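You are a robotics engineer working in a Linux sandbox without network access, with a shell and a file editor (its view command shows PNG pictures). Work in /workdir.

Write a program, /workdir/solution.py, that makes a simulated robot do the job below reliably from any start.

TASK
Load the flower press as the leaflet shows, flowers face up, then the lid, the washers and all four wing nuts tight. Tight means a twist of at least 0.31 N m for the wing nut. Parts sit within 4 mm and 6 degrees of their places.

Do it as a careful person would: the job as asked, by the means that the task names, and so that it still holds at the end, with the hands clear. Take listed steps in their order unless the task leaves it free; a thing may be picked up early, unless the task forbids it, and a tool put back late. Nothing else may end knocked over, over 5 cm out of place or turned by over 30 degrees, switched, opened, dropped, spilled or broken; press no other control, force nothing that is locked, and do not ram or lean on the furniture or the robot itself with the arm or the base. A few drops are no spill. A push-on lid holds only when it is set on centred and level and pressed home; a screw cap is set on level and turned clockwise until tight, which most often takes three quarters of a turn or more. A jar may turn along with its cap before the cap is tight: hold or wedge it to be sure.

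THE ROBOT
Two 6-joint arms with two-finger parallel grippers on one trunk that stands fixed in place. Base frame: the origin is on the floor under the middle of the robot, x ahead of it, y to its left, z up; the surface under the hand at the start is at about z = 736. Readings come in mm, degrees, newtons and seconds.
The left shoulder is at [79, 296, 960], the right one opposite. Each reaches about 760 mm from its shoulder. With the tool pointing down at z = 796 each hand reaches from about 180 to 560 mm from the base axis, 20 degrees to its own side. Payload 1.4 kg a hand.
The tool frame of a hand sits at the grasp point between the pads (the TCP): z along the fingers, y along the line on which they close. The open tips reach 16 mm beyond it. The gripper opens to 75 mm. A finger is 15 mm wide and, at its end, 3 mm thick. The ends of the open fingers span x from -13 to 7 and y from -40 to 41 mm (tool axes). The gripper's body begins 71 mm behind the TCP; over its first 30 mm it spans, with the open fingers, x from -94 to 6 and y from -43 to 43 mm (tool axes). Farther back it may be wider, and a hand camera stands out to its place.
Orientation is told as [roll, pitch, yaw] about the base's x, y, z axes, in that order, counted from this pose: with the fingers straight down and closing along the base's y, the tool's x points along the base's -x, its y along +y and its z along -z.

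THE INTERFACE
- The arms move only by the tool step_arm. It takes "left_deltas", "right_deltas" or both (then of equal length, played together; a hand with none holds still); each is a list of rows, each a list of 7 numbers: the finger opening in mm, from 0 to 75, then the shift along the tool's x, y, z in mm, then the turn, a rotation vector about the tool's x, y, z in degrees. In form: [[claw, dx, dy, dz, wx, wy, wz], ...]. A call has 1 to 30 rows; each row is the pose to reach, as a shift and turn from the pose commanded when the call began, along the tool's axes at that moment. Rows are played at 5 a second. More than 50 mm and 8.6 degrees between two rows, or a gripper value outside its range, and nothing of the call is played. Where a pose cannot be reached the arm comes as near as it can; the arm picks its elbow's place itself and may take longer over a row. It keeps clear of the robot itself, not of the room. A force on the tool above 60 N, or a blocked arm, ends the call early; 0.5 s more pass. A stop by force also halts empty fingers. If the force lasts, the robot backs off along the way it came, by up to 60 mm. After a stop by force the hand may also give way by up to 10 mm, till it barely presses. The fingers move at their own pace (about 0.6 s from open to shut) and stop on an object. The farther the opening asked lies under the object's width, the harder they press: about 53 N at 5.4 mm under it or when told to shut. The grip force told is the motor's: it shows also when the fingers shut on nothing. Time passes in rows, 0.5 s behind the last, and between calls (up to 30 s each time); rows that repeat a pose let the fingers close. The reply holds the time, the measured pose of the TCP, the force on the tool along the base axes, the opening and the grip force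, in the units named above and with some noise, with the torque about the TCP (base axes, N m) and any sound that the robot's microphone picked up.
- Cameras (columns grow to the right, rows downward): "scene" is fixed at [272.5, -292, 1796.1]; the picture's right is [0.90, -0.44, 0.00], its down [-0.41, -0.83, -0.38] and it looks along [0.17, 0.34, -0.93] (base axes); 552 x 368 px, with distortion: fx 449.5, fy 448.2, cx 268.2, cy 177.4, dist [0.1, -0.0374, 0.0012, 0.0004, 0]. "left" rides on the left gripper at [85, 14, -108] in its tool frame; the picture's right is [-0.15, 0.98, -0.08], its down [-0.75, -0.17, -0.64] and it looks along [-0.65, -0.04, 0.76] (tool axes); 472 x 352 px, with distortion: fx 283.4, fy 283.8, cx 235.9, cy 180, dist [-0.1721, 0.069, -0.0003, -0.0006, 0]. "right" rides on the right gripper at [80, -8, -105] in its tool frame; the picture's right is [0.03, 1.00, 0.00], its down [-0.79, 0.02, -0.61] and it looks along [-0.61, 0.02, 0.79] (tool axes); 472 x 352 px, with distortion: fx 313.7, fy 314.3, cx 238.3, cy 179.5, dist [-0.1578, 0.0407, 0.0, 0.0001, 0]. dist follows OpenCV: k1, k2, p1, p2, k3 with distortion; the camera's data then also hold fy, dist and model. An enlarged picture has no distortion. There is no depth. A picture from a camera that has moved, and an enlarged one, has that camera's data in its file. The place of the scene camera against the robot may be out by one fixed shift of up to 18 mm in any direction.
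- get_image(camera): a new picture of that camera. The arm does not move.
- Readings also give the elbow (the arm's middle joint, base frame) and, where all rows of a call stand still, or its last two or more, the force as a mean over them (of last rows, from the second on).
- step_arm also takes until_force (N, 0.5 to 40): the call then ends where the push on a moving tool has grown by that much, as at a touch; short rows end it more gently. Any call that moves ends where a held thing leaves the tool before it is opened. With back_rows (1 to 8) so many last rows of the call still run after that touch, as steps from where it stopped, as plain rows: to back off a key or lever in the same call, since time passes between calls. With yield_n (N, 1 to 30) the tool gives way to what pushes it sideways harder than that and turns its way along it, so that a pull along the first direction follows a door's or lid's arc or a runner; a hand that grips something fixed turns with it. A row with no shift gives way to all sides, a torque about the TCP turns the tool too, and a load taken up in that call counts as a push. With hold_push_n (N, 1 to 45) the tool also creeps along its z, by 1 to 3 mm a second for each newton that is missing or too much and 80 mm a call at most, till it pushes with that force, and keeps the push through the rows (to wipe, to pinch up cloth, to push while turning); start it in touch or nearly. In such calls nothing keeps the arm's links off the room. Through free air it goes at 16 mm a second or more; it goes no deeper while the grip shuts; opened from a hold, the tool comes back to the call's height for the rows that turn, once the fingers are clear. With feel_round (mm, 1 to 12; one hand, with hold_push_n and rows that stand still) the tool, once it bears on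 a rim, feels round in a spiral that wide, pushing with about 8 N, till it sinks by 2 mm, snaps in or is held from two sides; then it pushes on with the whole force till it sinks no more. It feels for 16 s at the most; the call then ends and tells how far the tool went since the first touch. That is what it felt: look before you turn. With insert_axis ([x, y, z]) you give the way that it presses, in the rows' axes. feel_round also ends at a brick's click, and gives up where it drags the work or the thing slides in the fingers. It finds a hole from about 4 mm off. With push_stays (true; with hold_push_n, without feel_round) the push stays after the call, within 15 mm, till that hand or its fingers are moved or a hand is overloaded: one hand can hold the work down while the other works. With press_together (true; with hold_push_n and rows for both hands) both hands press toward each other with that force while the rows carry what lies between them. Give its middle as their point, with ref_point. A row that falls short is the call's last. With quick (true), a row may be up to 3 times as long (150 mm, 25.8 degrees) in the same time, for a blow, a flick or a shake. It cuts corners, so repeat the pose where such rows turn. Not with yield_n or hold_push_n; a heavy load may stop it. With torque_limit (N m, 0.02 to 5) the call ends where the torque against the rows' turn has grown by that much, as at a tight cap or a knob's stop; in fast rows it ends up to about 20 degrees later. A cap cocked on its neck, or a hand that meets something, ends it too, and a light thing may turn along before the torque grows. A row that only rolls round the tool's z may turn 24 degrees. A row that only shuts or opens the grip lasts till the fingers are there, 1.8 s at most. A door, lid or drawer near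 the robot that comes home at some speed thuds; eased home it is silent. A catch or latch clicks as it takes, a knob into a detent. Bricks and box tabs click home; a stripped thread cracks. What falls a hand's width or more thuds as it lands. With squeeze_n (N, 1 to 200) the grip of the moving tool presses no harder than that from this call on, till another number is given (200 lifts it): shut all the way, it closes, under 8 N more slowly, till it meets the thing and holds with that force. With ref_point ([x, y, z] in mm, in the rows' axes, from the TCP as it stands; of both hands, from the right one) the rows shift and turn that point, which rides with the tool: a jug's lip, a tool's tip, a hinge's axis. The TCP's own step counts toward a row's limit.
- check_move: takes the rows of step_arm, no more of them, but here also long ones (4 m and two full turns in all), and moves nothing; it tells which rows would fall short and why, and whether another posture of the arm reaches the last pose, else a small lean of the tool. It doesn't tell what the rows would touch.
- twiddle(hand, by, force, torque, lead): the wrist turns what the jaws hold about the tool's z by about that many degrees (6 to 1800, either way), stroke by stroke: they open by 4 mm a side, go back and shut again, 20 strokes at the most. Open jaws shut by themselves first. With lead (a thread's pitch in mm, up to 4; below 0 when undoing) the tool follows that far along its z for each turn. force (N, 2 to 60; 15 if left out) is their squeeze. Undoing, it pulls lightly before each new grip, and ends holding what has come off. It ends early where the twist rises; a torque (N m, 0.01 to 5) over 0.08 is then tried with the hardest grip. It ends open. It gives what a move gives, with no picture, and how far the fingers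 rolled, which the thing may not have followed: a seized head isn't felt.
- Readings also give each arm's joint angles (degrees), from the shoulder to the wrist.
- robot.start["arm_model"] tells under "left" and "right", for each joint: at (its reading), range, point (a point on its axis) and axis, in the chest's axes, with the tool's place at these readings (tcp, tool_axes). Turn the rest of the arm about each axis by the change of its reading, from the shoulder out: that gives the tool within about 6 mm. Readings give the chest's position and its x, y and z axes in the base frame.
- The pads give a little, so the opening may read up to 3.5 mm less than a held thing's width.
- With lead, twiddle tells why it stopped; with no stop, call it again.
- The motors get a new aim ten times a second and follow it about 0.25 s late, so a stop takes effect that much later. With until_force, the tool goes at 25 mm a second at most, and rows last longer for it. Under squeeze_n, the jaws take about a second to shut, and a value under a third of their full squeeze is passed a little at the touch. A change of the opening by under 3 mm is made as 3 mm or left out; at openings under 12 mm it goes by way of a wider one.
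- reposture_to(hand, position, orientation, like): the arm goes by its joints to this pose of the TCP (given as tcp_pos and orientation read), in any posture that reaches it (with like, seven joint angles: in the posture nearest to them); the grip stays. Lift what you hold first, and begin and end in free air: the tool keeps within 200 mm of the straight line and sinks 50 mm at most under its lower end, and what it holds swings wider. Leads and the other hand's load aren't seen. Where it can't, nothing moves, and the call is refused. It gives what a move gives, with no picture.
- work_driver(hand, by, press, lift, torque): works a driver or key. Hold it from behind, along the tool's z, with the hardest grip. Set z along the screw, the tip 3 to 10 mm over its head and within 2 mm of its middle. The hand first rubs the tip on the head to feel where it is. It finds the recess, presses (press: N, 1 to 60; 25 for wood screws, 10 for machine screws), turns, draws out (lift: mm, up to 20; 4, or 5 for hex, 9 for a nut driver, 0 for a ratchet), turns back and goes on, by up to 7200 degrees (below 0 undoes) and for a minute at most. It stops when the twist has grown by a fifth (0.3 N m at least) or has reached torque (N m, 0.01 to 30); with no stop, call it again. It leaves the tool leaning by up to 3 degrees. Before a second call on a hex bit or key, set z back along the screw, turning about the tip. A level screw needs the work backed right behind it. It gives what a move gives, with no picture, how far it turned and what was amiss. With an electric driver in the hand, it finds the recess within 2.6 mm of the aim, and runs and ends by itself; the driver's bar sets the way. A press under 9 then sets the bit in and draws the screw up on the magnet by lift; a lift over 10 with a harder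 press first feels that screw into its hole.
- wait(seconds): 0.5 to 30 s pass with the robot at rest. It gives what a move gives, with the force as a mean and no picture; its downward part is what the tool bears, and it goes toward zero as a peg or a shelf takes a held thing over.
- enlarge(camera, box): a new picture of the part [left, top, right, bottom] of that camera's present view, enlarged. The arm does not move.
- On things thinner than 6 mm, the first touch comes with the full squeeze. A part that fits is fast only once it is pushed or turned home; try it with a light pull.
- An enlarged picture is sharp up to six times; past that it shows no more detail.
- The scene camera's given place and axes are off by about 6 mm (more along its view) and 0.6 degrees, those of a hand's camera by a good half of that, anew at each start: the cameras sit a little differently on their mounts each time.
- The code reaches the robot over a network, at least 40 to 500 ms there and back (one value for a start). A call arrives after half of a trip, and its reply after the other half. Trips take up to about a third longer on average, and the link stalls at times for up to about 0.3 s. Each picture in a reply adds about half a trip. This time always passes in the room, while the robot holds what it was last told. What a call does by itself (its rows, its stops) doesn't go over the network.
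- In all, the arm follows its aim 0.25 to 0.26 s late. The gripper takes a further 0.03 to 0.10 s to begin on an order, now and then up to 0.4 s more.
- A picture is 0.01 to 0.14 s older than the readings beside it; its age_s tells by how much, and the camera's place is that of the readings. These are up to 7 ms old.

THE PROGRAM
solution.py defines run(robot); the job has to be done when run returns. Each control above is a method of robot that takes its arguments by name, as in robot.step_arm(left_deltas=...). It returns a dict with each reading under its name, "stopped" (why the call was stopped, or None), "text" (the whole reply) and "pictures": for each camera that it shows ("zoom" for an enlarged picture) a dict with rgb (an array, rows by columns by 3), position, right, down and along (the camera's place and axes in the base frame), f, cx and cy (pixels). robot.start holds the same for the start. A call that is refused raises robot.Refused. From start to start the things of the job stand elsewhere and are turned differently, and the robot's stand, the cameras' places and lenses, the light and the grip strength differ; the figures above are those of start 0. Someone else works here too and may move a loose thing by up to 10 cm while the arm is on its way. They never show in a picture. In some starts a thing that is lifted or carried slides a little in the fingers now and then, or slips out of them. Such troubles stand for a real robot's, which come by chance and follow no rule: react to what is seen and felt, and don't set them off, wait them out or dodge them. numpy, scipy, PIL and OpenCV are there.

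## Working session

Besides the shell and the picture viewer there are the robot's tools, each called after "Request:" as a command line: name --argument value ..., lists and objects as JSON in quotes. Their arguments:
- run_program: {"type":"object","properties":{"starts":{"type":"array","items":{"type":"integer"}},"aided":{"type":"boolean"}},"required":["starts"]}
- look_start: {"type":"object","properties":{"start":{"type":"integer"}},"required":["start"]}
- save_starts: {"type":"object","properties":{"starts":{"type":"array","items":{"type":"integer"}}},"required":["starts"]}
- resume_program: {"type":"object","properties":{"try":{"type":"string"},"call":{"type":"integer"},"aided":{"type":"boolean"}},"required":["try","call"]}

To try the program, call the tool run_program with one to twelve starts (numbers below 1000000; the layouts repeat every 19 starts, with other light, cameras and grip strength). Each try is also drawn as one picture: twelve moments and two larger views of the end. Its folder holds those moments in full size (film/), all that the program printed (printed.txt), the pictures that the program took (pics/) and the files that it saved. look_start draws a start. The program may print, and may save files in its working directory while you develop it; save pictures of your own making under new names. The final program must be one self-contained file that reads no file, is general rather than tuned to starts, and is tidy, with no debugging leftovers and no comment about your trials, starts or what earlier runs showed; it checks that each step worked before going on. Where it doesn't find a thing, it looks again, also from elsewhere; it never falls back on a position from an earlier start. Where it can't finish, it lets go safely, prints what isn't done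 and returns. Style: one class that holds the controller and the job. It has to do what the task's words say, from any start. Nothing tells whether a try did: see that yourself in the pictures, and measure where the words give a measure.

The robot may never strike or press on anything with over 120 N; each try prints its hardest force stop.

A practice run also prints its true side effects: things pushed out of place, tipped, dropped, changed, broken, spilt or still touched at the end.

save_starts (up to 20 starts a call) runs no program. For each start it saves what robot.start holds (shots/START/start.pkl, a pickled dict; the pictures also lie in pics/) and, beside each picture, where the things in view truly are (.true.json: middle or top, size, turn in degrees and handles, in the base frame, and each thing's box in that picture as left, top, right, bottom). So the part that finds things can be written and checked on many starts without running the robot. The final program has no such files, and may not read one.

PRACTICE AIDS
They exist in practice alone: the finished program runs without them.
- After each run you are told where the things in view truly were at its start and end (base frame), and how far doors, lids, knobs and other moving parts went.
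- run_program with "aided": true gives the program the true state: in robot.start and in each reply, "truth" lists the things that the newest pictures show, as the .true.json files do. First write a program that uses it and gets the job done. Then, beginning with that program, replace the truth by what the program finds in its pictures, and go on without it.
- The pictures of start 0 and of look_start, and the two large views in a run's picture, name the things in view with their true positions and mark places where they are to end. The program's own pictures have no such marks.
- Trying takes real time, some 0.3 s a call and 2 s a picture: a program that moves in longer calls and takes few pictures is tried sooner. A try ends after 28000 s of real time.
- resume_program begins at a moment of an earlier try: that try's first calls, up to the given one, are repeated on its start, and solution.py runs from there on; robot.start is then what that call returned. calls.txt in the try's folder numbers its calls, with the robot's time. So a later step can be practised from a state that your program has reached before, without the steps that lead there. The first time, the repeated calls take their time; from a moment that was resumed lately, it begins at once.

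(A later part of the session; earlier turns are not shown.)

Request:
run_program --starts '[0,2,6,8]' --aided true

```text
start 0: the program ran to its end; ended at 1147 s after 858 calls; force stops 0; side effects: fp washer2 is still touched; picture: runs/018_start0/film.png
truly, at the start (base frame, mm): flower press base middle [547.0, 99.0, 772.0], turned 51.0 degrees; spacer card middle [609.0, 291.0, 751.0], turned -102.0 degrees; daisy blotter middle [679.0, 271.0, 751.0], turned 69.0 degrees; spacer card middle [457.0, 327.0, 751.0], turned 71.0 degrees; pansy blotter middle [636.0, 433.0, 751.0], turned -86.0 degrees; spacer card middle [560.0, 447.0, 751.0], turned 87.0 degrees; fern blotter middle [717.0, 417.0, 751.0], turned 83.0 degrees; spacer card middle [535.0, 310.0, 751.0], turned -102.0 degrees; flower press lid middle [602.0, -122.0, 767.0], turned -94.0 degrees; thick washer middle [534.0, -56.0, 752.0], turned -92.0 degrees; thick washer middle [532.0, -107.0, 752.0], turned 79.0 degrees; thick washer middle [529.0, -166.0, 752.0], turned -96.0 degrees; thick washer middle [525.0, -224.0, 752.0], turned -68.0 degrees; wing nut middle [404.0, -6.0, 742.0], turned 14.0 degrees; wing nut middle [448.0, -288.0, 742.0], turned 86.0 degrees; wing nut middle [386.0, -202.0, 741.0], turned -60.0 degrees
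truly, at the end (base frame, mm): flower press base middle [343.0, -2.0, 772.0], turned 62.0 degrees; spacer card middle [343.0, -1.0, 780.0], turned 62.0 degrees; daisy blotter middle [343.0, -3.0, 761.0], turned -117.0 degrees; spacer card middle [344.0, -2.0, 757.0], turned -117.0 degrees; pansy blotter middle [343.0, -1.0, 769.0], turned -118.0 degrees; spacer card middle [345.0, -2.0, 773.0], turned -118.0 degrees; spacer card middle [343.0, -1.0, 765.0], turned 63.0 degrees; flower press lid middle [343.0, -1.0, 799.0], turned -118.0 degrees; thick washer middle [534.0, -56.0, 752.0], turned -92.0 degrees; thick washer middle [532.0, -107.0, 752.0], turned 79.0 degrees; thick washer middle [348.0, -59.0, 817.0], turned -35.0 degrees; thick washer middle [341.0, 56.0, 793.0], turned -19.0 degrees; wing nut middle [316.0, -188.0, 742.0], turned -61.0 degrees; wing nut middle [448.0, -288.0, 742.0], turned 86.0 degrees; wing nut middle [386.0, -202.0, 741.0], turned -60.0 degrees; wing nut middle [442.0, -198.0, 749.0], turned 169.0 degrees

start 2: the program ran to its end; ended at 1427 s after 869 calls; force stops 0; side effects: fp card1 is still touched; picture: runs/018_start2/film.png
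truly, at the start (base frame, mm): flower press base middle [502.0, 67.0, 776.0], turned -108.0 degrees; spacer card middle [503.0, 394.0, 754.0], turned 80.0 degrees; daisy blotter middle [540.0, 239.0, 754.0], turned 87.0 degrees; spacer card middle [613.0, 220.0, 754.0], turned -96.0 degrees; pansy blotter middle [470.0, 255.0, 754.0], turned 91.0 degrees; spacer card middle [575.0, 378.0, 754.0], turned -95.0 degrees; fern blotter middle [396.0, 272.0, 754.0], turned 85.0 degrees; spacer card middle [648.0, 362.0, 754.0], turned 78.0 degrees; flower press lid middle [539.0, -144.0, 771.0], turned 139.0 degrees; thick washer middle [494.0, -204.0, 753.0], turned -106.0 degrees; thick washer middle [476.0, -257.0, 753.0], turned 46.0 degrees; wing nut middle [394.0, -76.0, 744.0], turned 87.0 degrees; wing nut middle [390.0, -237.0, 748.0], turned 158.0 degrees; wing nut middle [353.0, -148.0, 744.0], turned -26.0 degrees; wing nut middle [406.0, -212.0, 751.0], turned 140.0 degrees; wing nut tray middle [514.0, -179.0, 745.0], turned -106.0 degrees
truly, at the end (base frame, mm): flower press base middle [358.0, -59.0, 776.0], turned -85.0 degrees; spacer card middle [357.0, -60.0, 760.0], turned -85.0 degrees; daisy blotter middle [357.0, -59.0, 764.0], turned 95.0 degrees; spacer card middle [277.0, 326.0, 819.0], turned -9.0 degrees; pansy blotter middle [357.0, -58.0, 772.0], turned 95.0 degrees; spacer card middle [357.0, -59.0, 768.0], turned 95.0 degrees; fern blotter middle [306.0, 278.0, 754.0], turned 87.0 degrees; spacer card middle [555.0, 377.0, 754.0], turned 80.0 degrees; flower press lid middle [564.0, -175.0, 771.0], turned 131.0 degrees; thick washer middle [511.0, -228.0, 753.0], turned -114.0 degrees; thick washer middle [486.0, -278.0, 753.0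], turned 38.0 degrees; wing nut middle [432.0, -93.0, 744.0], turned 74.0 degrees; wing nut middle [403.0, -246.0, 748.0], turned 150.0 degrees; wing nut middle [352.0, -158.0, 744.0], turned -23.0 degrees; wing nut middle [423.0, -224.0, 751.0], turned 132.0 degrees; blotter tray middle [429.0, 324.0, 745.0], turned -100.0 degrees

start 6: the program ran to its end; ended at 2192 s after 1346 calls; force stops 0; side effects: none; picture: runs/018_start6/film.png
truly, at the start (base frame, mm): flower press base middle [523.0, 34.0, 778.0], turned 130.0 degrees; spacer card middle [420.0, 225.0, 758.0], turned 78.0 degrees; daisy blotter middle [499.0, 221.0, 758.0], turned -88.0 degrees; spacer card middle [573.0, 217.0, 758.0], turned -81.0 degrees; pansy blotter middle [649.0, 209.0, 758.0], turned -66.0 degrees; spacer card middle [505.0, 366.0, 758.0], turned -96.0 degrees; fern blotter middle [655.0, 358.0, 758.0], turned -102.0 degrees; spacer card middle [579.0, 362.0, 758.0], turned -107.0 degrees; flower press lid middle [529.0, -264.0, 774.0], turned 52.0 degrees; thick washer middle [485.0, -143.0, 757.0], turned -97.0 degrees; thick washer middle [486.0, -199.0, 757.0], turned -77.0 degrees; wing nut middle [352.0, 188.0, 751.0], turned 27.0 degrees; wing nut middle [318.0, -256.0, 751.0], turned 131.0 degrees; wing nut middle [392.0, -241.0, 755.0], turned -50.0 degrees; wing nut middle [415.0, -282.0, 755.0], turned -31.0 degrees; iron middle [373.0, 812.0, 956.0], turned -95.0 degrees
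truly, at the end (base frame, mm): flower press base middle [349.0, -11.0, 778.0], turned 55.0 degrees; spacer card middle [349.0, -10.0, 763.0], turned 55.0 degrees; pansy blotter middle [350.0, -11.0, 774.0], turned -125.0 degrees; spacer card middle [350.0, -10.0, 771.0], turned 55.0 degrees; fern blotter middle [349.0, -11.0, 782.0], turned -125.0 degrees; spacer card middle [349.0, -11.0, 786.0], turned 55.0 degrees; flower press lid middle [349.0, -10.0, 804.0], turned 56.0 degrees; thick washer middle [354.0, 46.0, 798.0], turned 124.0 degrees; thick washer middle [408.0, 35.0, 798.0], turned -39.0 degrees; thick washer middle [388.0, 33.0, 798.0], turned -173.0 degrees; wing nut middle [202.0, -174.0, 751.0], turned 12.0 degrees; wing nut middle [318.0, -256.0, 751.0], turned 131.0 degrees; wing nut middle [393.0, -241.0, 755.0], turned -50.0 degrees; wing nut middle [416.0, -282.0, 755.0], turned -31.0 degrees; wing nut tray middle [498.0, -226.0, 749.0], turned -89.0 degrees; yellow t-shirt middle [764.0, -389.0, 776.0], its own corners (two of the hem, then the upper outer ends) [[665.0, -413.0, 746.0], [756.0, -424.0, 744.0], [826.0, -467.0, 746.0], [738.0, -292.0, 743.0]], the middle of its top edge [862.0, -357.0, 753.0], 23% lying open

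start 8: the program ran to its end; ended at 1034 s after 847 calls; force stops 0; side effects: none; picture: runs/018_start8/film.png
truly, at the start (base frame, mm): flower press base middle [527.0, 5.0, 780.0], turned -180.0 degrees; spacer card middle [550.0, 395.0, 759.0], turned 76.0 degrees; daisy blotter middle [481.0, 246.0, 759.0], turned -84.0 degrees; spacer card middle [565.0, 248.0, 759.0], turned 95.0 degrees; fern blotter middle [477.0, 396.0, 759.0], turned -95.0 degrees; spacer card middle [404.0, 243.0, 759.0], turned -75.0 degrees; pansy blotter middle [636.0, 252.0, 759.0], turned 98.0 degrees; spacer card middle [636.0, 399.0, 759.0], turned -87.0 degrees; flower press lid middle [655.0, -147.0, 774.0], turned -156.0 degrees; thick washer middle [553.0, -118.0, 760.0], turned -86.0 degrees; thick washer middle [557.0, -177.0, 760.0], turned 102.0 degrees; thick washer middle [561.0, -228.0, 760.0], turned 85.0 degrees; thick washer middle [565.0, -285.0, 760.0], turned -85.0 degrees; wing nut middle [475.0, -124.0, 757.0], turned 111.0 degrees; wing nut middle [412.0, -264.0, 752.0], turned 13.0 degrees; wing nut middle [439.0, -198.0, 752.0], turned -54.0 degrees
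truly, at the end (base frame, mm): flower press base middle [363.0, 19.0, 780.0], turned -120.0 degrees; spacer card middle [363.0, 19.0, 773.0], turned -120.0 degrees; daisy blotter middle [362.0, 19.0, 769.0], turned -120.0 degrees; spacer card middle [363.0, 19.0, 781.0], turned 60.0 degrees; fern blotter middle [362.0, 20.0, 777.0], turned -120.0 degrees; spacer card middle [363.0, 20.0, 765.0], turned -120.0 degrees; pansy blotter middle [362.0, 19.0, 784.0], turned -120.0 degrees; spacer card middle [362.0, 18.0, 788.0], turned 60.0 degrees; flower press lid middle [358.0, -4.0, 828.0], turned -132.0 degrees; thick washer middle [553.0, -118.0, 760.0], turned -86.0 degrees; thick washer middle [557.0, -177.0, 760.0], turned 102.0 degrees; thick washer middle [561.0, -228.0, 760.0], turned 85.0 degrees; thick washer middle [565.0, -285.0, 760.0], turned -85.0 degrees; wing nut middle [475.0, -124.0, 757.0], turned 111.0 degrees; wing nut middle [412.0, -264.0, 752.0], turned 13.0 degrees; wing nut middle [439.0, -198.0, 752.0], turned -54.0 degrees
```

```bash
cd /workdir && for i in 0 2 6 8; do echo == $i; grep -E "^CK" runs/018_start$i/log.txt | awk '{printf "%s:%s ",$2,$3}'; echo; grep -E "^  \[|Error" runs/018_start$i/log.txt | cut -c1-200 | head -12; done
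```

```text
== 0
cal:5 know:91 arranged:182 card:245 card:298 card:342 card:400 card:445 card:503 card:547 trayback:573 lid:610 washer:731 fail:858 
    raise RuntimeError(f"the {part.face or part.kind} does not go onto the studs")
RuntimeError: the washer does not go onto the studs
== 2
cal:94 know:178 arranged:289 card:336 card:377 card:433 card:477 fail:869 
  [39 step_arm] ["left hand out of reach, approached as far as the arm can: row 7 (row 7: the arm would meet the robot's body; short by 3.0 mm and 5.0 degrees)"]
  [83 step_arm] ["right hand out of reach, approached as far as the arm can: row 7 (row 7: the arm would meet the robot's body; short by 3.0 mm and 5.0 degrees)"]
  [511 step_arm] ['stopped in row 12 (left hand): the held thing left the tool; the commanded pose is now the measured one']
  [867 step_arm] ["left hand out of reach, approached as far as the arm can: row 15 (row 15: the arm would meet the robot's body; short by 9.0 mm and 2.0 degrees)"]
== 6
cal:5 know:90 arranged:173 card:220 card:262 card:305 card:360 card:409 card:458 card:526 trayback:551 lid:594 washer:689 washer:721 fail:1346 
    raise RuntimeError(f"no {face or kind} could be {'picked up' if choice else 'found'}")
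RuntimeError: no washer could be found
== 8
cal:94 know:178 arranged:242 card:321 card:374 card:430 card:523 card:618 card:691 card:762 trayback:786 fail:847 
  [39 step_arm] ["left hand out of reach, approached as far as the arm can: row 7 (row 7: the arm would meet the robot's body; short by 3.0 mm and 4.0 degrees)"]
  [83 step_arm] ["right hand out of reach, approached as far as the arm can: row 7 (row 7: the arm would meet the robot's body; short by 3.0 mm and 4.0 degrees)"]
    raise RuntimeError("the press is no longer to be found")
RuntimeError: the press is no longer to be found
```

```bash
cd /workdir && wc -l src/*.py
```

```text
  126 src/00_head.py
  129 src/10_arm.py
  172 src/20_motion.py
   82 src/30_camera.py
  114 src/35_shapes.py
  210 src/40_calibrate.py
  146 src/50_fit.py
   46 src/52_leaflet.py
  192 src/55_find.py
  184 src/60_hands.py
  115 src/70_arrange.py
  144 src/80_load.py
   22 src/90_job.py
 1682 total
```

```bash
cd /workdir && cat src/00_head.py src/10_arm.py src/20_motion.py
```

```text
"""Loads a flower press as its leaflet shows and tightens the four wing nuts.

Lengths are in mm and angles in degrees. A pose is a 4 x 4 matrix.
"""
from functools import cache
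from itertools import permutations, product
from types import SimpleNamespace as Record

import cv2
import numpy as np
from scipy import ndimage, sparse
from scipy.spatial import ConvexHull
from scipy.spatial.transform import Rotation

UP = np.array([0.0, 0.0, 1.0])
DOWN = np.diag([-1.0, 1.0, -1.0])
JOINTS = [0, 1, 3, 4, 5, 6]


def rot(vector):
    """Rotation matrix of a rotation vector."""
    return cv2.Rodrigues(np.radians(np.asarray(vector, float)))[0]


def rotvec(matrix):
    """Rotation vector of a rotation matrix."""
    return np.degrees(Rotation.from_matrix(matrix[:3, :3]).as_rotvec())


def spin(angle):
    """Rotation about the vertical."""
    return rot([0, 0, angle])


def pose(rotation=None, place=(0, 0, 0)):
    result = np.eye(4)
    if rotation is not None:
        result[:3, :3] = rotation[:3, :3]
    result[:3, 3] = place
    return result


def inverse(frame):
    return pose(frame[:3, :3].T, -frame[:3, :3].T @ frame[:3, 3])


def apply(frame, points):
    return np.asarray(points, float) @ frame[:3, :3].T + frame[:3, 3]


def shifted(frame, shift):
    return pose(frame, frame[:3, 3] + shift)


def nudged(frame, change):
    """The pose after a shift and a turn about its own origin, both in the outer axes."""
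    return pose(rot(change[3:6]) @ frame[:3, :3], frame[:3, 3] + change[:3])


def gap(goal, frame):
    """The change that nudges a pose to the goal."""
    return np.r_[goal[:3, 3] - frame[:3, 3], rotvec(goal[:3, :3] @ frame[:3, :3].T)]


def bearing(vector):
    return float(np.degrees(np.arctan2(vector[1], vector[0])))


def lean(frame):
    """Angle between a pose's z and the vertical."""
    return float(np.degrees(np.arccos(np.clip(frame[2, 2], -1, 1))))


def wrap(angle, period=360):
    return (angle + period / 2) % period - period / 2


def norm(vectors):
    return np.linalg.norm(vectors, axis=-1)


def unit(vectors):
    return vectors / (norm(vectors)[..., None] + 1e-12)


def blur(image, sigma):
    return cv2.GaussianBlur(image, (0, 0), sigma)


def disc(radius):
    return cv2.getStructuringElement(cv2.MORPH_ELLIPSE, (2 * int(radius) + 1,) * 2)


def solid(points):
    """A convex part: its corners and the planes that bound it."""
    points = np.array(list(points), float)
    return Record(points=points, planes=np.unique(ConvexHull(points).equations.round(5), axis=0))


def block(length, width, low, high, x=0.0, y=0.0):
    return solid(product((x - length / 2, x + length / 2), (y - width / 2, y + width / 2), (low, high)))


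def post(x, y, *profile):
    """An upright round part from pairs of radius and height."""
    angles = np.radians(np.arange(0, 360, 15))
    return solid((x + r * np.cos(a), y + r * np.sin(a), z) for r, z in profile for a in angles)


class FlowerPress:
    """The controller and the job."""

    def __init__(self, robot):
        self.robot = robot
        self.now = robot.start
        self.lenses = robot.start["pictures"]
        self.left = self.make_arm("left", 1)
        self.right = self.make_arm("right", -1)
        self.arms = (self.left, self.right)
        self.table = 742.0
        self.table_tone = {}
        self.scale = 0.975
        self.things = []
        self.fitted = []
        self.press = None
        self.scene_pose = self.camera_pose(self.lenses["scene"])
    # ------------------------------------------------------------------ arm model

    PLAY = np.array([0.17, 0.06, 0.02, 0.04, 0.07, 0.06])
    STIFFNESS = np.array([1.4, 1.4, 1.4, 0.17, 0.17, 0.1])
    BULGES = [(-44, 0, -250), (7, 64, -66), (7, -64, -66), (-94, 55, -80), (-94, -55, -80), (0, 0, 0)]
    TRUNK_FRONT = 167.0

    def make_arm(self, name, side):
        """Closed-form geometry from the arm's model, and the state that is kept of it."""
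        model = self.now["arm_model"][name]
        chest = np.array(self.now["chest position"]).round()
        points = np.array(model["point"])[JOINTS] + chest
        axes = np.array(model["axis"])[JOINTS]
        tool = pose(rot(rotvec(np.array(model["tool_axes"]).T)), model["tcp"] + chest)
        wrist = points[5] + axes[5] * ((points[4] - points[5]) @ axes[5])
        shoulder = np.r_[points[0, :2], points[1, 2]]
        arm = Record(
            name=name, side=side, shoulder=shoulder, range=np.array(model["range"])[JOINTS],
            links=norm(np.diff([shoulder, *points[1:4], wrist], axis=0)),
            crank=tool[:3, :3].T @ (tool[:3, 3] - wrist), zero=np.zeros(6),
            sign=np.sign([axes[0, 2], 1, 1, 1, axes[4] @ np.cross(tool[:3, 2], axes[3]),
                          -axes[5] @ tool[:3, 2]]),
            offset=np.zeros(6), foot=np.eye(4), play=np.zeros(6), kick=np.full((6, 2), 2.0),
            claw=float(self.now[name + "_opening"]), load=0.0, held=None, parked=False)
        arm.zero = np.array(model["at"])[JOINTS] - self.joints_for(arm, tool)[0]
        arm.q = self.read_joints(arm)
        arm.aim = self.chain(arm, arm.q)[0]
        arm.told_mount = inverse(arm.aim) @ self.camera_pose(self.lenses[name])
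        arm.mount = arm.told_mount
        return arm

    @staticmethod
    def chain(arm, q):
        """Tool pose, joint axes and a point on each axis."""
        angle = (q - arm.zero) * arm.sign
        facing = spin(angle[0])
        points = [arm.shoulder, arm.shoulder + facing[:, 0] * arm.links[0]]
        for k in (1, 2, 3):
            link = facing @ rot([0, angle[1:k + 1].sum() - 180, 0])
            points.append(points[-1] - link[:, 2] * arm.links[k])
        hand = link @ rot([angle[4], 0, 0]) @ spin(angle[5]) @ DOWN
        axes = np.array([UP, facing[:, 1], facing[:, 1], facing[:, 1], link[:, 0], -hand[:, 2]])
        return (pose(hand, points[-1] + hand @ arm.crank), axes * arm.sign[:, None],
                np.array(points + points[-1:]))

    @staticmethod
    def joints_for(arm, tool):
        """Joint angles for a tool pose, and how far they are from the arm's limits."""
        wrist = tool[:3, 3] - tool[:3, :3] @ arm.crank - arm.shoulder
        hand = spin(-bearing(wrist)) @ tool[:3, :3] @ DOWN
        pitch = np.arctan2(hand[0, 2], hand[2, 2])
        stub, upper, fore, last = arm.links
        out = norm(wrist[:2]) - stub + last * np.sin(pitch)
        high = wrist[2] + last * np.cos(pitch)
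        stretch = (out ** 2 + high ** 2 - upper ** 2 - fore ** 2) / (2 * upper * fore)
        elbow = np.arccos(np.clip(stretch, -1, 1))
        lean = np.arctan2(out, high) - np.arctan2(fore * np.sin(elbow), upper + fore * np.cos(elbow))
        angles = np.degrees([lean, elbow, pitch + np.pi - lean - elbow,
                             -np.arcsin(np.clip(hand[1, 2], -1, 1)), np.arctan2(hand[1, 0], hand[1, 1])])
        q = np.r_[bearing(wrist), angles] * arm.sign + arm.zero
        return q, min(*(q - arm.range[:, 0]), *(arm.range[:, 1] - q), (1 - stretch) * 100)

    @staticmethod
    def jacobian(axes, points, place):
        """Shift of a place and turn, per degree about each axis."""
        return np.vstack([np.radians(np.cross(axes, place - points)).T, axes.T])

    def joint_loads(self, arm, q):
        """Torque of the arm's own weight about each joint, in N m."""
        tool, axes, points = self.chain(arm, q)
        places = np.vstack([(points[:4] + points[1:5]) / 2, points[5], apply(tool, [-35, 0, -95])])
        weights = np.array([0, 1.4, 1.0, 0.45, 0.4, 0.6])[:, None] * 9.81e-3
        beyond = np.triu(np.ones((6, 6)))
        lever = beyond @ (weights * places) - (beyond @ weights) * points
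        return lever[:, 0] * axes[:, 1] - lever[:, 1] * axes[:, 0]

    def sag(self, arm, q):
        """How far each link hangs beyond its motor."""
        load = self.joint_loads(arm, q)
        return load * [0, 0.012, 0, 0.5, 0.4, 0] + np.tanh(20 * load) * [0, 0, 0, 0.11, 0.08, 0]

    def friction(self, arm, q):
        """Half-width and middle of the band of aims within which each joint stays put."""
        load = self.joint_loads(arm, q)
        width = [0.4, 0.5, 0.65, 0.6, 0.6, 0.63] + np.abs(load) * [0, 0.085, 0, 0.3, 0.8, 0]
        middle = -load * [0, 0.012, 0.05, 0, 0, 0] + self.effort(arm, q, UP * arm.load)
        return width, middle

    def effort(self, arm, q, force, torque=(0, 0, 0)):
        """The lead of the joints' aims with which the tool exerts this force and torque."""
        tool, axes, points = self.chain(arm, q)
        return (np.cross(axes, tool[:3, 3] - points) @ force / 1000 + axes @ torque) / self.STIFFNESS

    def read_pose(self, arm):
        turn = Rotation.from_euler("xyz", self.now[arm.name + "_orientation"], degrees=True)
        return pose(turn.as_matrix() @ DOWN, self.now[arm.name + "_tcp_pos"])

    def read_joints(self, arm):
        """Motor angles from the joint readings and the read tool pose together."""
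        q = np.array(self.now[arm.name + "_joint angles"])[JOINTS]
        tool, axes, points = self.chain(arm, q)
        trust = np.repeat([10.0, 15.0], 3)
        slope = self.jacobian(axes, points, tool[:3, 3]) * trust[:, None]
        error = gap(self.read_pose(arm), tool) * trust
        return q + np.linalg.solve(slope.T @ slope + 625 * np.eye(6), slope.T @ error)

    def link_angles(self, arm):
        return arm.q + arm.play + self.sag(arm, arm.q)

    def hand(self, arm):
        """Where the tool truly is, by the calibrated model."""
        return arm.foot @ self.chain(arm, self.link_angles(arm) + arm.offset)[0]

    def solve(self, arm, tool):
        """Motor angles that truly bring the tool to a pose, and their room to the limits."""
        q, room = self.joints_for(arm, inverse(arm.foot) @ tool)
        q = q - arm.offset - self.sag(arm, q)
        bulges = apply(tool, self.BULGES)
        before_trunk = np.where(bulges[:, 2] < 1000, bulges[:, 0] - self.TRUNK_FRONT, np.inf).min() / 3
        return q, min(room + 2, before_trunk, *(q - arm.range[:, 0]), *(arm.range[:, 1] - q))

    def opening(self, arm):
        return self.now[arm.name + "_opening"]

    @staticmethod
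    def aimed(place, yaw=0.0, pitch=0.0, roll=0.0, point=(0, 0, 0)):
        """Tool pose with its given point at a place; pitch leans the fingers away from the camera."""
        turn = spin(yaw) @ rot([0, -pitch, 0]) @ rot([roll, 0, 0]) @ DOWN
        return pose(turn, np.asarray(place, float) - turn @ point)
    # ------------------------------------------------------------------ motion

    def call(self, control, **arguments):
        """Uses one of the robot's controls and takes in its readings."""
        reply = getattr(self.robot, control)(**arguments)
        if "left_tcp_pos" in reply:
            self.now = reply
            for arm in self.arms:
                self.follow(arm, self.read_joints(arm))
        return reply

    def follow(self, arm, q):
        """Tracks on which side of its gear play each link lies."""
        arm.play = np.clip(arm.play - (q - arm.q), -self.PLAY, self.PLAY)
        arm.q = q

    def send(self, arm, aims, claws=None, **options):
        """Plays joint aims as rows of step_arm; tells whether all were played."""
        claws = np.clip(np.atleast_1d(arm.claw if claws is None else claws), 0, 75)
        rows = [(arm.claw, arm.aim)]
        for claw, q in zip(np.pad(claws, (0, len(aims)), "edge"), aims):
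            last = rows[-1][1]
            step = gap(self.chain(arm, np.clip(q, *(arm.range + [0.3, -0.3]).T))[0], last)
            count = int(max(norm(step[:3]) / 140, norm(step[3:]) / 24)) + 1
            rows += [(float(claw), nudged(last, step * k / count)) for k in range(1, count + 1)]
            if norm(step[:3]) > 49 or norm(step[3:]) > 8.4:
                options["quick"] = True
        for first in range(1, len(rows), 30):
            batch = rows[first:first + 30]
            deltas = [[claw, *gap(inverse(arm.aim) @ tool, np.eye(4)).tolist()] for claw, tool in batch]
            reply = self.call("step_arm", **{arm.name + "_deltas": deltas}, **options)
            arm.claw, arm.aim = batch[-1]
            if reply["stopped"] or " short" in reply["text"]:
                self.anchor(arm)
                return False
        return True

    def track(self, arm, path, claw=None, dwell=2, **options):
        """Follows a path of motor angles, with each aim leading by that joint's friction."""
        path = np.vstack([arm.q, path])
        pace = np.diff(path, axis=0)
        way = np.clip(pace / 0.08, -1, 1)
        way = np.vstack([way[:1] * 0.9, np.clip(way[:-1] + way[1:], -1, 1), way[-1:]])
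        bands = [self.friction(arm, q) for q in path]
        aims = [q + middle + width * sense for q, (width, middle), sense in zip(path, bands, way)]
        aims += aims[-1:] * dwell + [path[-1] + bands[-1][1]]
        play = arm.play
        if not self.send(arm, aims, claw, **options):
            return False
        gone = np.cumsum(np.abs(pace) + 1e-6, axis=0)
        driven = path[1:] + (arm.q - path[-1]) * gone / gone[-1]
        arm.q, arm.play = path[0], play
        for q in driven:
            self.follow(arm, q)
        return True

    def line(self, arm, start, goal, step):
        """Link angles along a straight move, by at most so many mm a row."""
        change = gap(goal, start)
        count = int(max(norm(change[:3]) / step, norm(change[3:]) / min(step / 2.5, 20)) + 0.999)
        return [self.solve(arm, nudged(start, change * k / count))[0] for k in range(1, count + 1)]

    @staticmethod
    def arc(start, goal, pace=1.0):
        """Motor angles along a move that is straight in the joints and eases in and out."""
        count = int(np.ceil(max(*np.abs(goal - start) / [5, 5, 6, 8, 8, 13] / pace, 1)))
        share = np.arange(1, count + 1) / count
        return list(start + np.outer(share - 0.07 * np.sin(2 * np.pi * share), goal - start))

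    def drive(self, arm, path, claw=None, **options):
        """Takes the links along a path, with the motors ahead by their gears' play."""
        lead, motors = -arm.play, []
        for before, q in zip([arm.q + arm.play] + path, path):
            lead = np.clip(lead + 4 * (q - before), -self.PLAY, self.PLAY)
            motors.append(q + lead)
        return self.track(arm, motors or [arm.q], claw, **options)

    def move(self, arm, *goals, claw=None, step=20.0, **options):
        """Straight moves through the goals."""
        legs = zip([self.hand(arm), *goals], goals)
        return self.drive(arm, [q for leg in legs for q in self.line(arm, *leg, step)], claw, **options)

    def swing(self, arm, goal, claw=None):
        return self.drive(arm, self.arc(arm.q, self.solve(arm, goal)[0]), claw)

    def raised(self, arm, tool):
        """The pose lifted clear of all things and kept within reach; what is held is carried low."""
        points = apply(tool, self.hand_points(self.opening(arm), arm.held))
        floor = np.full(len(points), self.table + (35 if arm.held else 100))
        for other in self.others(arm.held):
            top = apply(other.frame, self.corners(other))[:, 2].max()
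            floor = np.maximum(floor, top + 14 - np.maximum(self.outside(other, points) - 40, 0))
        tool = shifted(tool, UP * max(0.0, (floor - points[:, 2]).max()))
        while self.solve(arm, tool)[0][2] < 12:
            tool = shifted(tool, 5 * unit((arm.shoulder - tool[:3, 3]) * [1, 1, 0]))
        return tool

    def travel(self, arm, goal, claw=None):
        """Brings a hand to a pose once the other has made room."""
        if not self.other(arm).parked:
            self.park(self.other(arm))
        return self.cross(arm, goal, claw)

    def cross(self, arm, goal, claw=None):
        """Goes up, across everything on the table and down to a pose."""
        arm.parked = False
        start, end = self.raised(arm, self.hand(arm)), self.raised(arm, goal)
        path = self.line(arm, self.hand(arm), start, 15)
        claws = None if claw is None else [arm.claw] * len(path) + [claw]
        for q in self.arc(self.solve(arm, start)[0], self.solve(arm, end)[0], 0.6 if arm.held else 1.0):
            tool = arm.foot @ self.chain(arm, q + self.sag(arm, q) + arm.offset)[0]
            path.append(self.solve(arm, self.raised(arm, tool))[0])
        return self.drive(arm, path + self.line(arm, end, goal, 15), claws)

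    def park(self, arm):
        place = [230, arm.side * 330, self.table] if arm.held else [250, arm.side * 430, 960]
        goal = self.aimed(place)
        if arm.held:
            goal = self.raised(arm, pose(spin(-bearing(-self.hand(arm)[:, 0])) @ self.hand(arm)[:3, :3], place))
        arm.parked = self.cross(arm, goal)

    def other(self, arm):
        return self.right if arm is self.left else self.left

    def anchor(self, arm):
        """Commands the pose in which the hand is, so that its aim is known again."""
        arm.aim = self.read_pose(arm)
        self.call("reposture_to", hand=arm.name, like=self.now[arm.name + "_joint angles"],
                  position=self.now[arm.name + "_tcp_pos"], orientation=self.now[arm.name + "_orientation"])

    def settle(self, arm, goal, point=(0, 0, 0), within=(0.4, 0.4, 0.6), angle=(1.0, 1.0, 0.6), tries=10):
        """Inches a point of the tool to its goal by short kicks that just overcome stiction."""
        offset = pose(None, point)
        scale = np.r_[np.broadcast_to(within, 3), np.broadcast_to(angle, 3)]
        for attempt in range(tries + 1):
            error = gap(goal @ offset, self.hand(arm) @ offset) / scale
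            if np.abs(error).max() < 1 or attempt == tries:
                return np.abs(error).max() < 1
            tool, axes, points = self.chain(arm, arm.q)
            slope = self.jacobian(axes, points, apply(tool, point)) / scale[:, None]
            wanted = self.fewest_joints(slope, error)
            sense = np.sign(wanted)
            wanted = wanted + np.abs(sense) * arm.play + sense * self.PLAY
            if np.abs(wanted).max() > 1.2:
                self.track(arm, [arm.q + wanted])
                continue
            width, middle = self.friction(arm, arm.q)
            which = (np.arange(6), (sense > 0).astype(int))
            before, rest = arm.q, arm.q + middle + wanted / 2
            kick = sense * (width * arm.kick[which] + 1.5 * np.abs(wanted))
            self.send(arm, [before + middle, before + middle + kick, rest])
            went = (arm.q - before) * sense
            short = np.abs(wanted) - went
            change = np.where(went < 0.05, np.maximum(short, 0.15), short) * np.abs(sense)
            arm.kick[which] = np.clip(arm.kick[which] + 0.9 * change / width, 1.0, 3.6)

    @staticmethod
    def fewest_joints(slope, error):
        """A joint step that removes most of an error while it stirs few and light joints."""
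        cost = 0.03 + (0.07 * norm(slope.T)) ** 2
        best = (np.inf, None)
        for used in list(product((0, 1), repeat=6))[1:]:
            part = slope * used
            step = np.linalg.solve(part.T @ part + 0.2 * np.eye(6), part.T @ error)
            best = min(best, (norm(part @ step - error) ** 2 + cost @ used, step), key=lambda pair: pair[0])
        return best[1]

    def grip(self, arm, claw, rows=4, **options):
        """Moves the fingers alone."""
        rest = arm.q + self.friction(arm, arm.q)[1]
        self.send(arm, [rest] * rows, claw, **options)
        return self.opening(arm)
```

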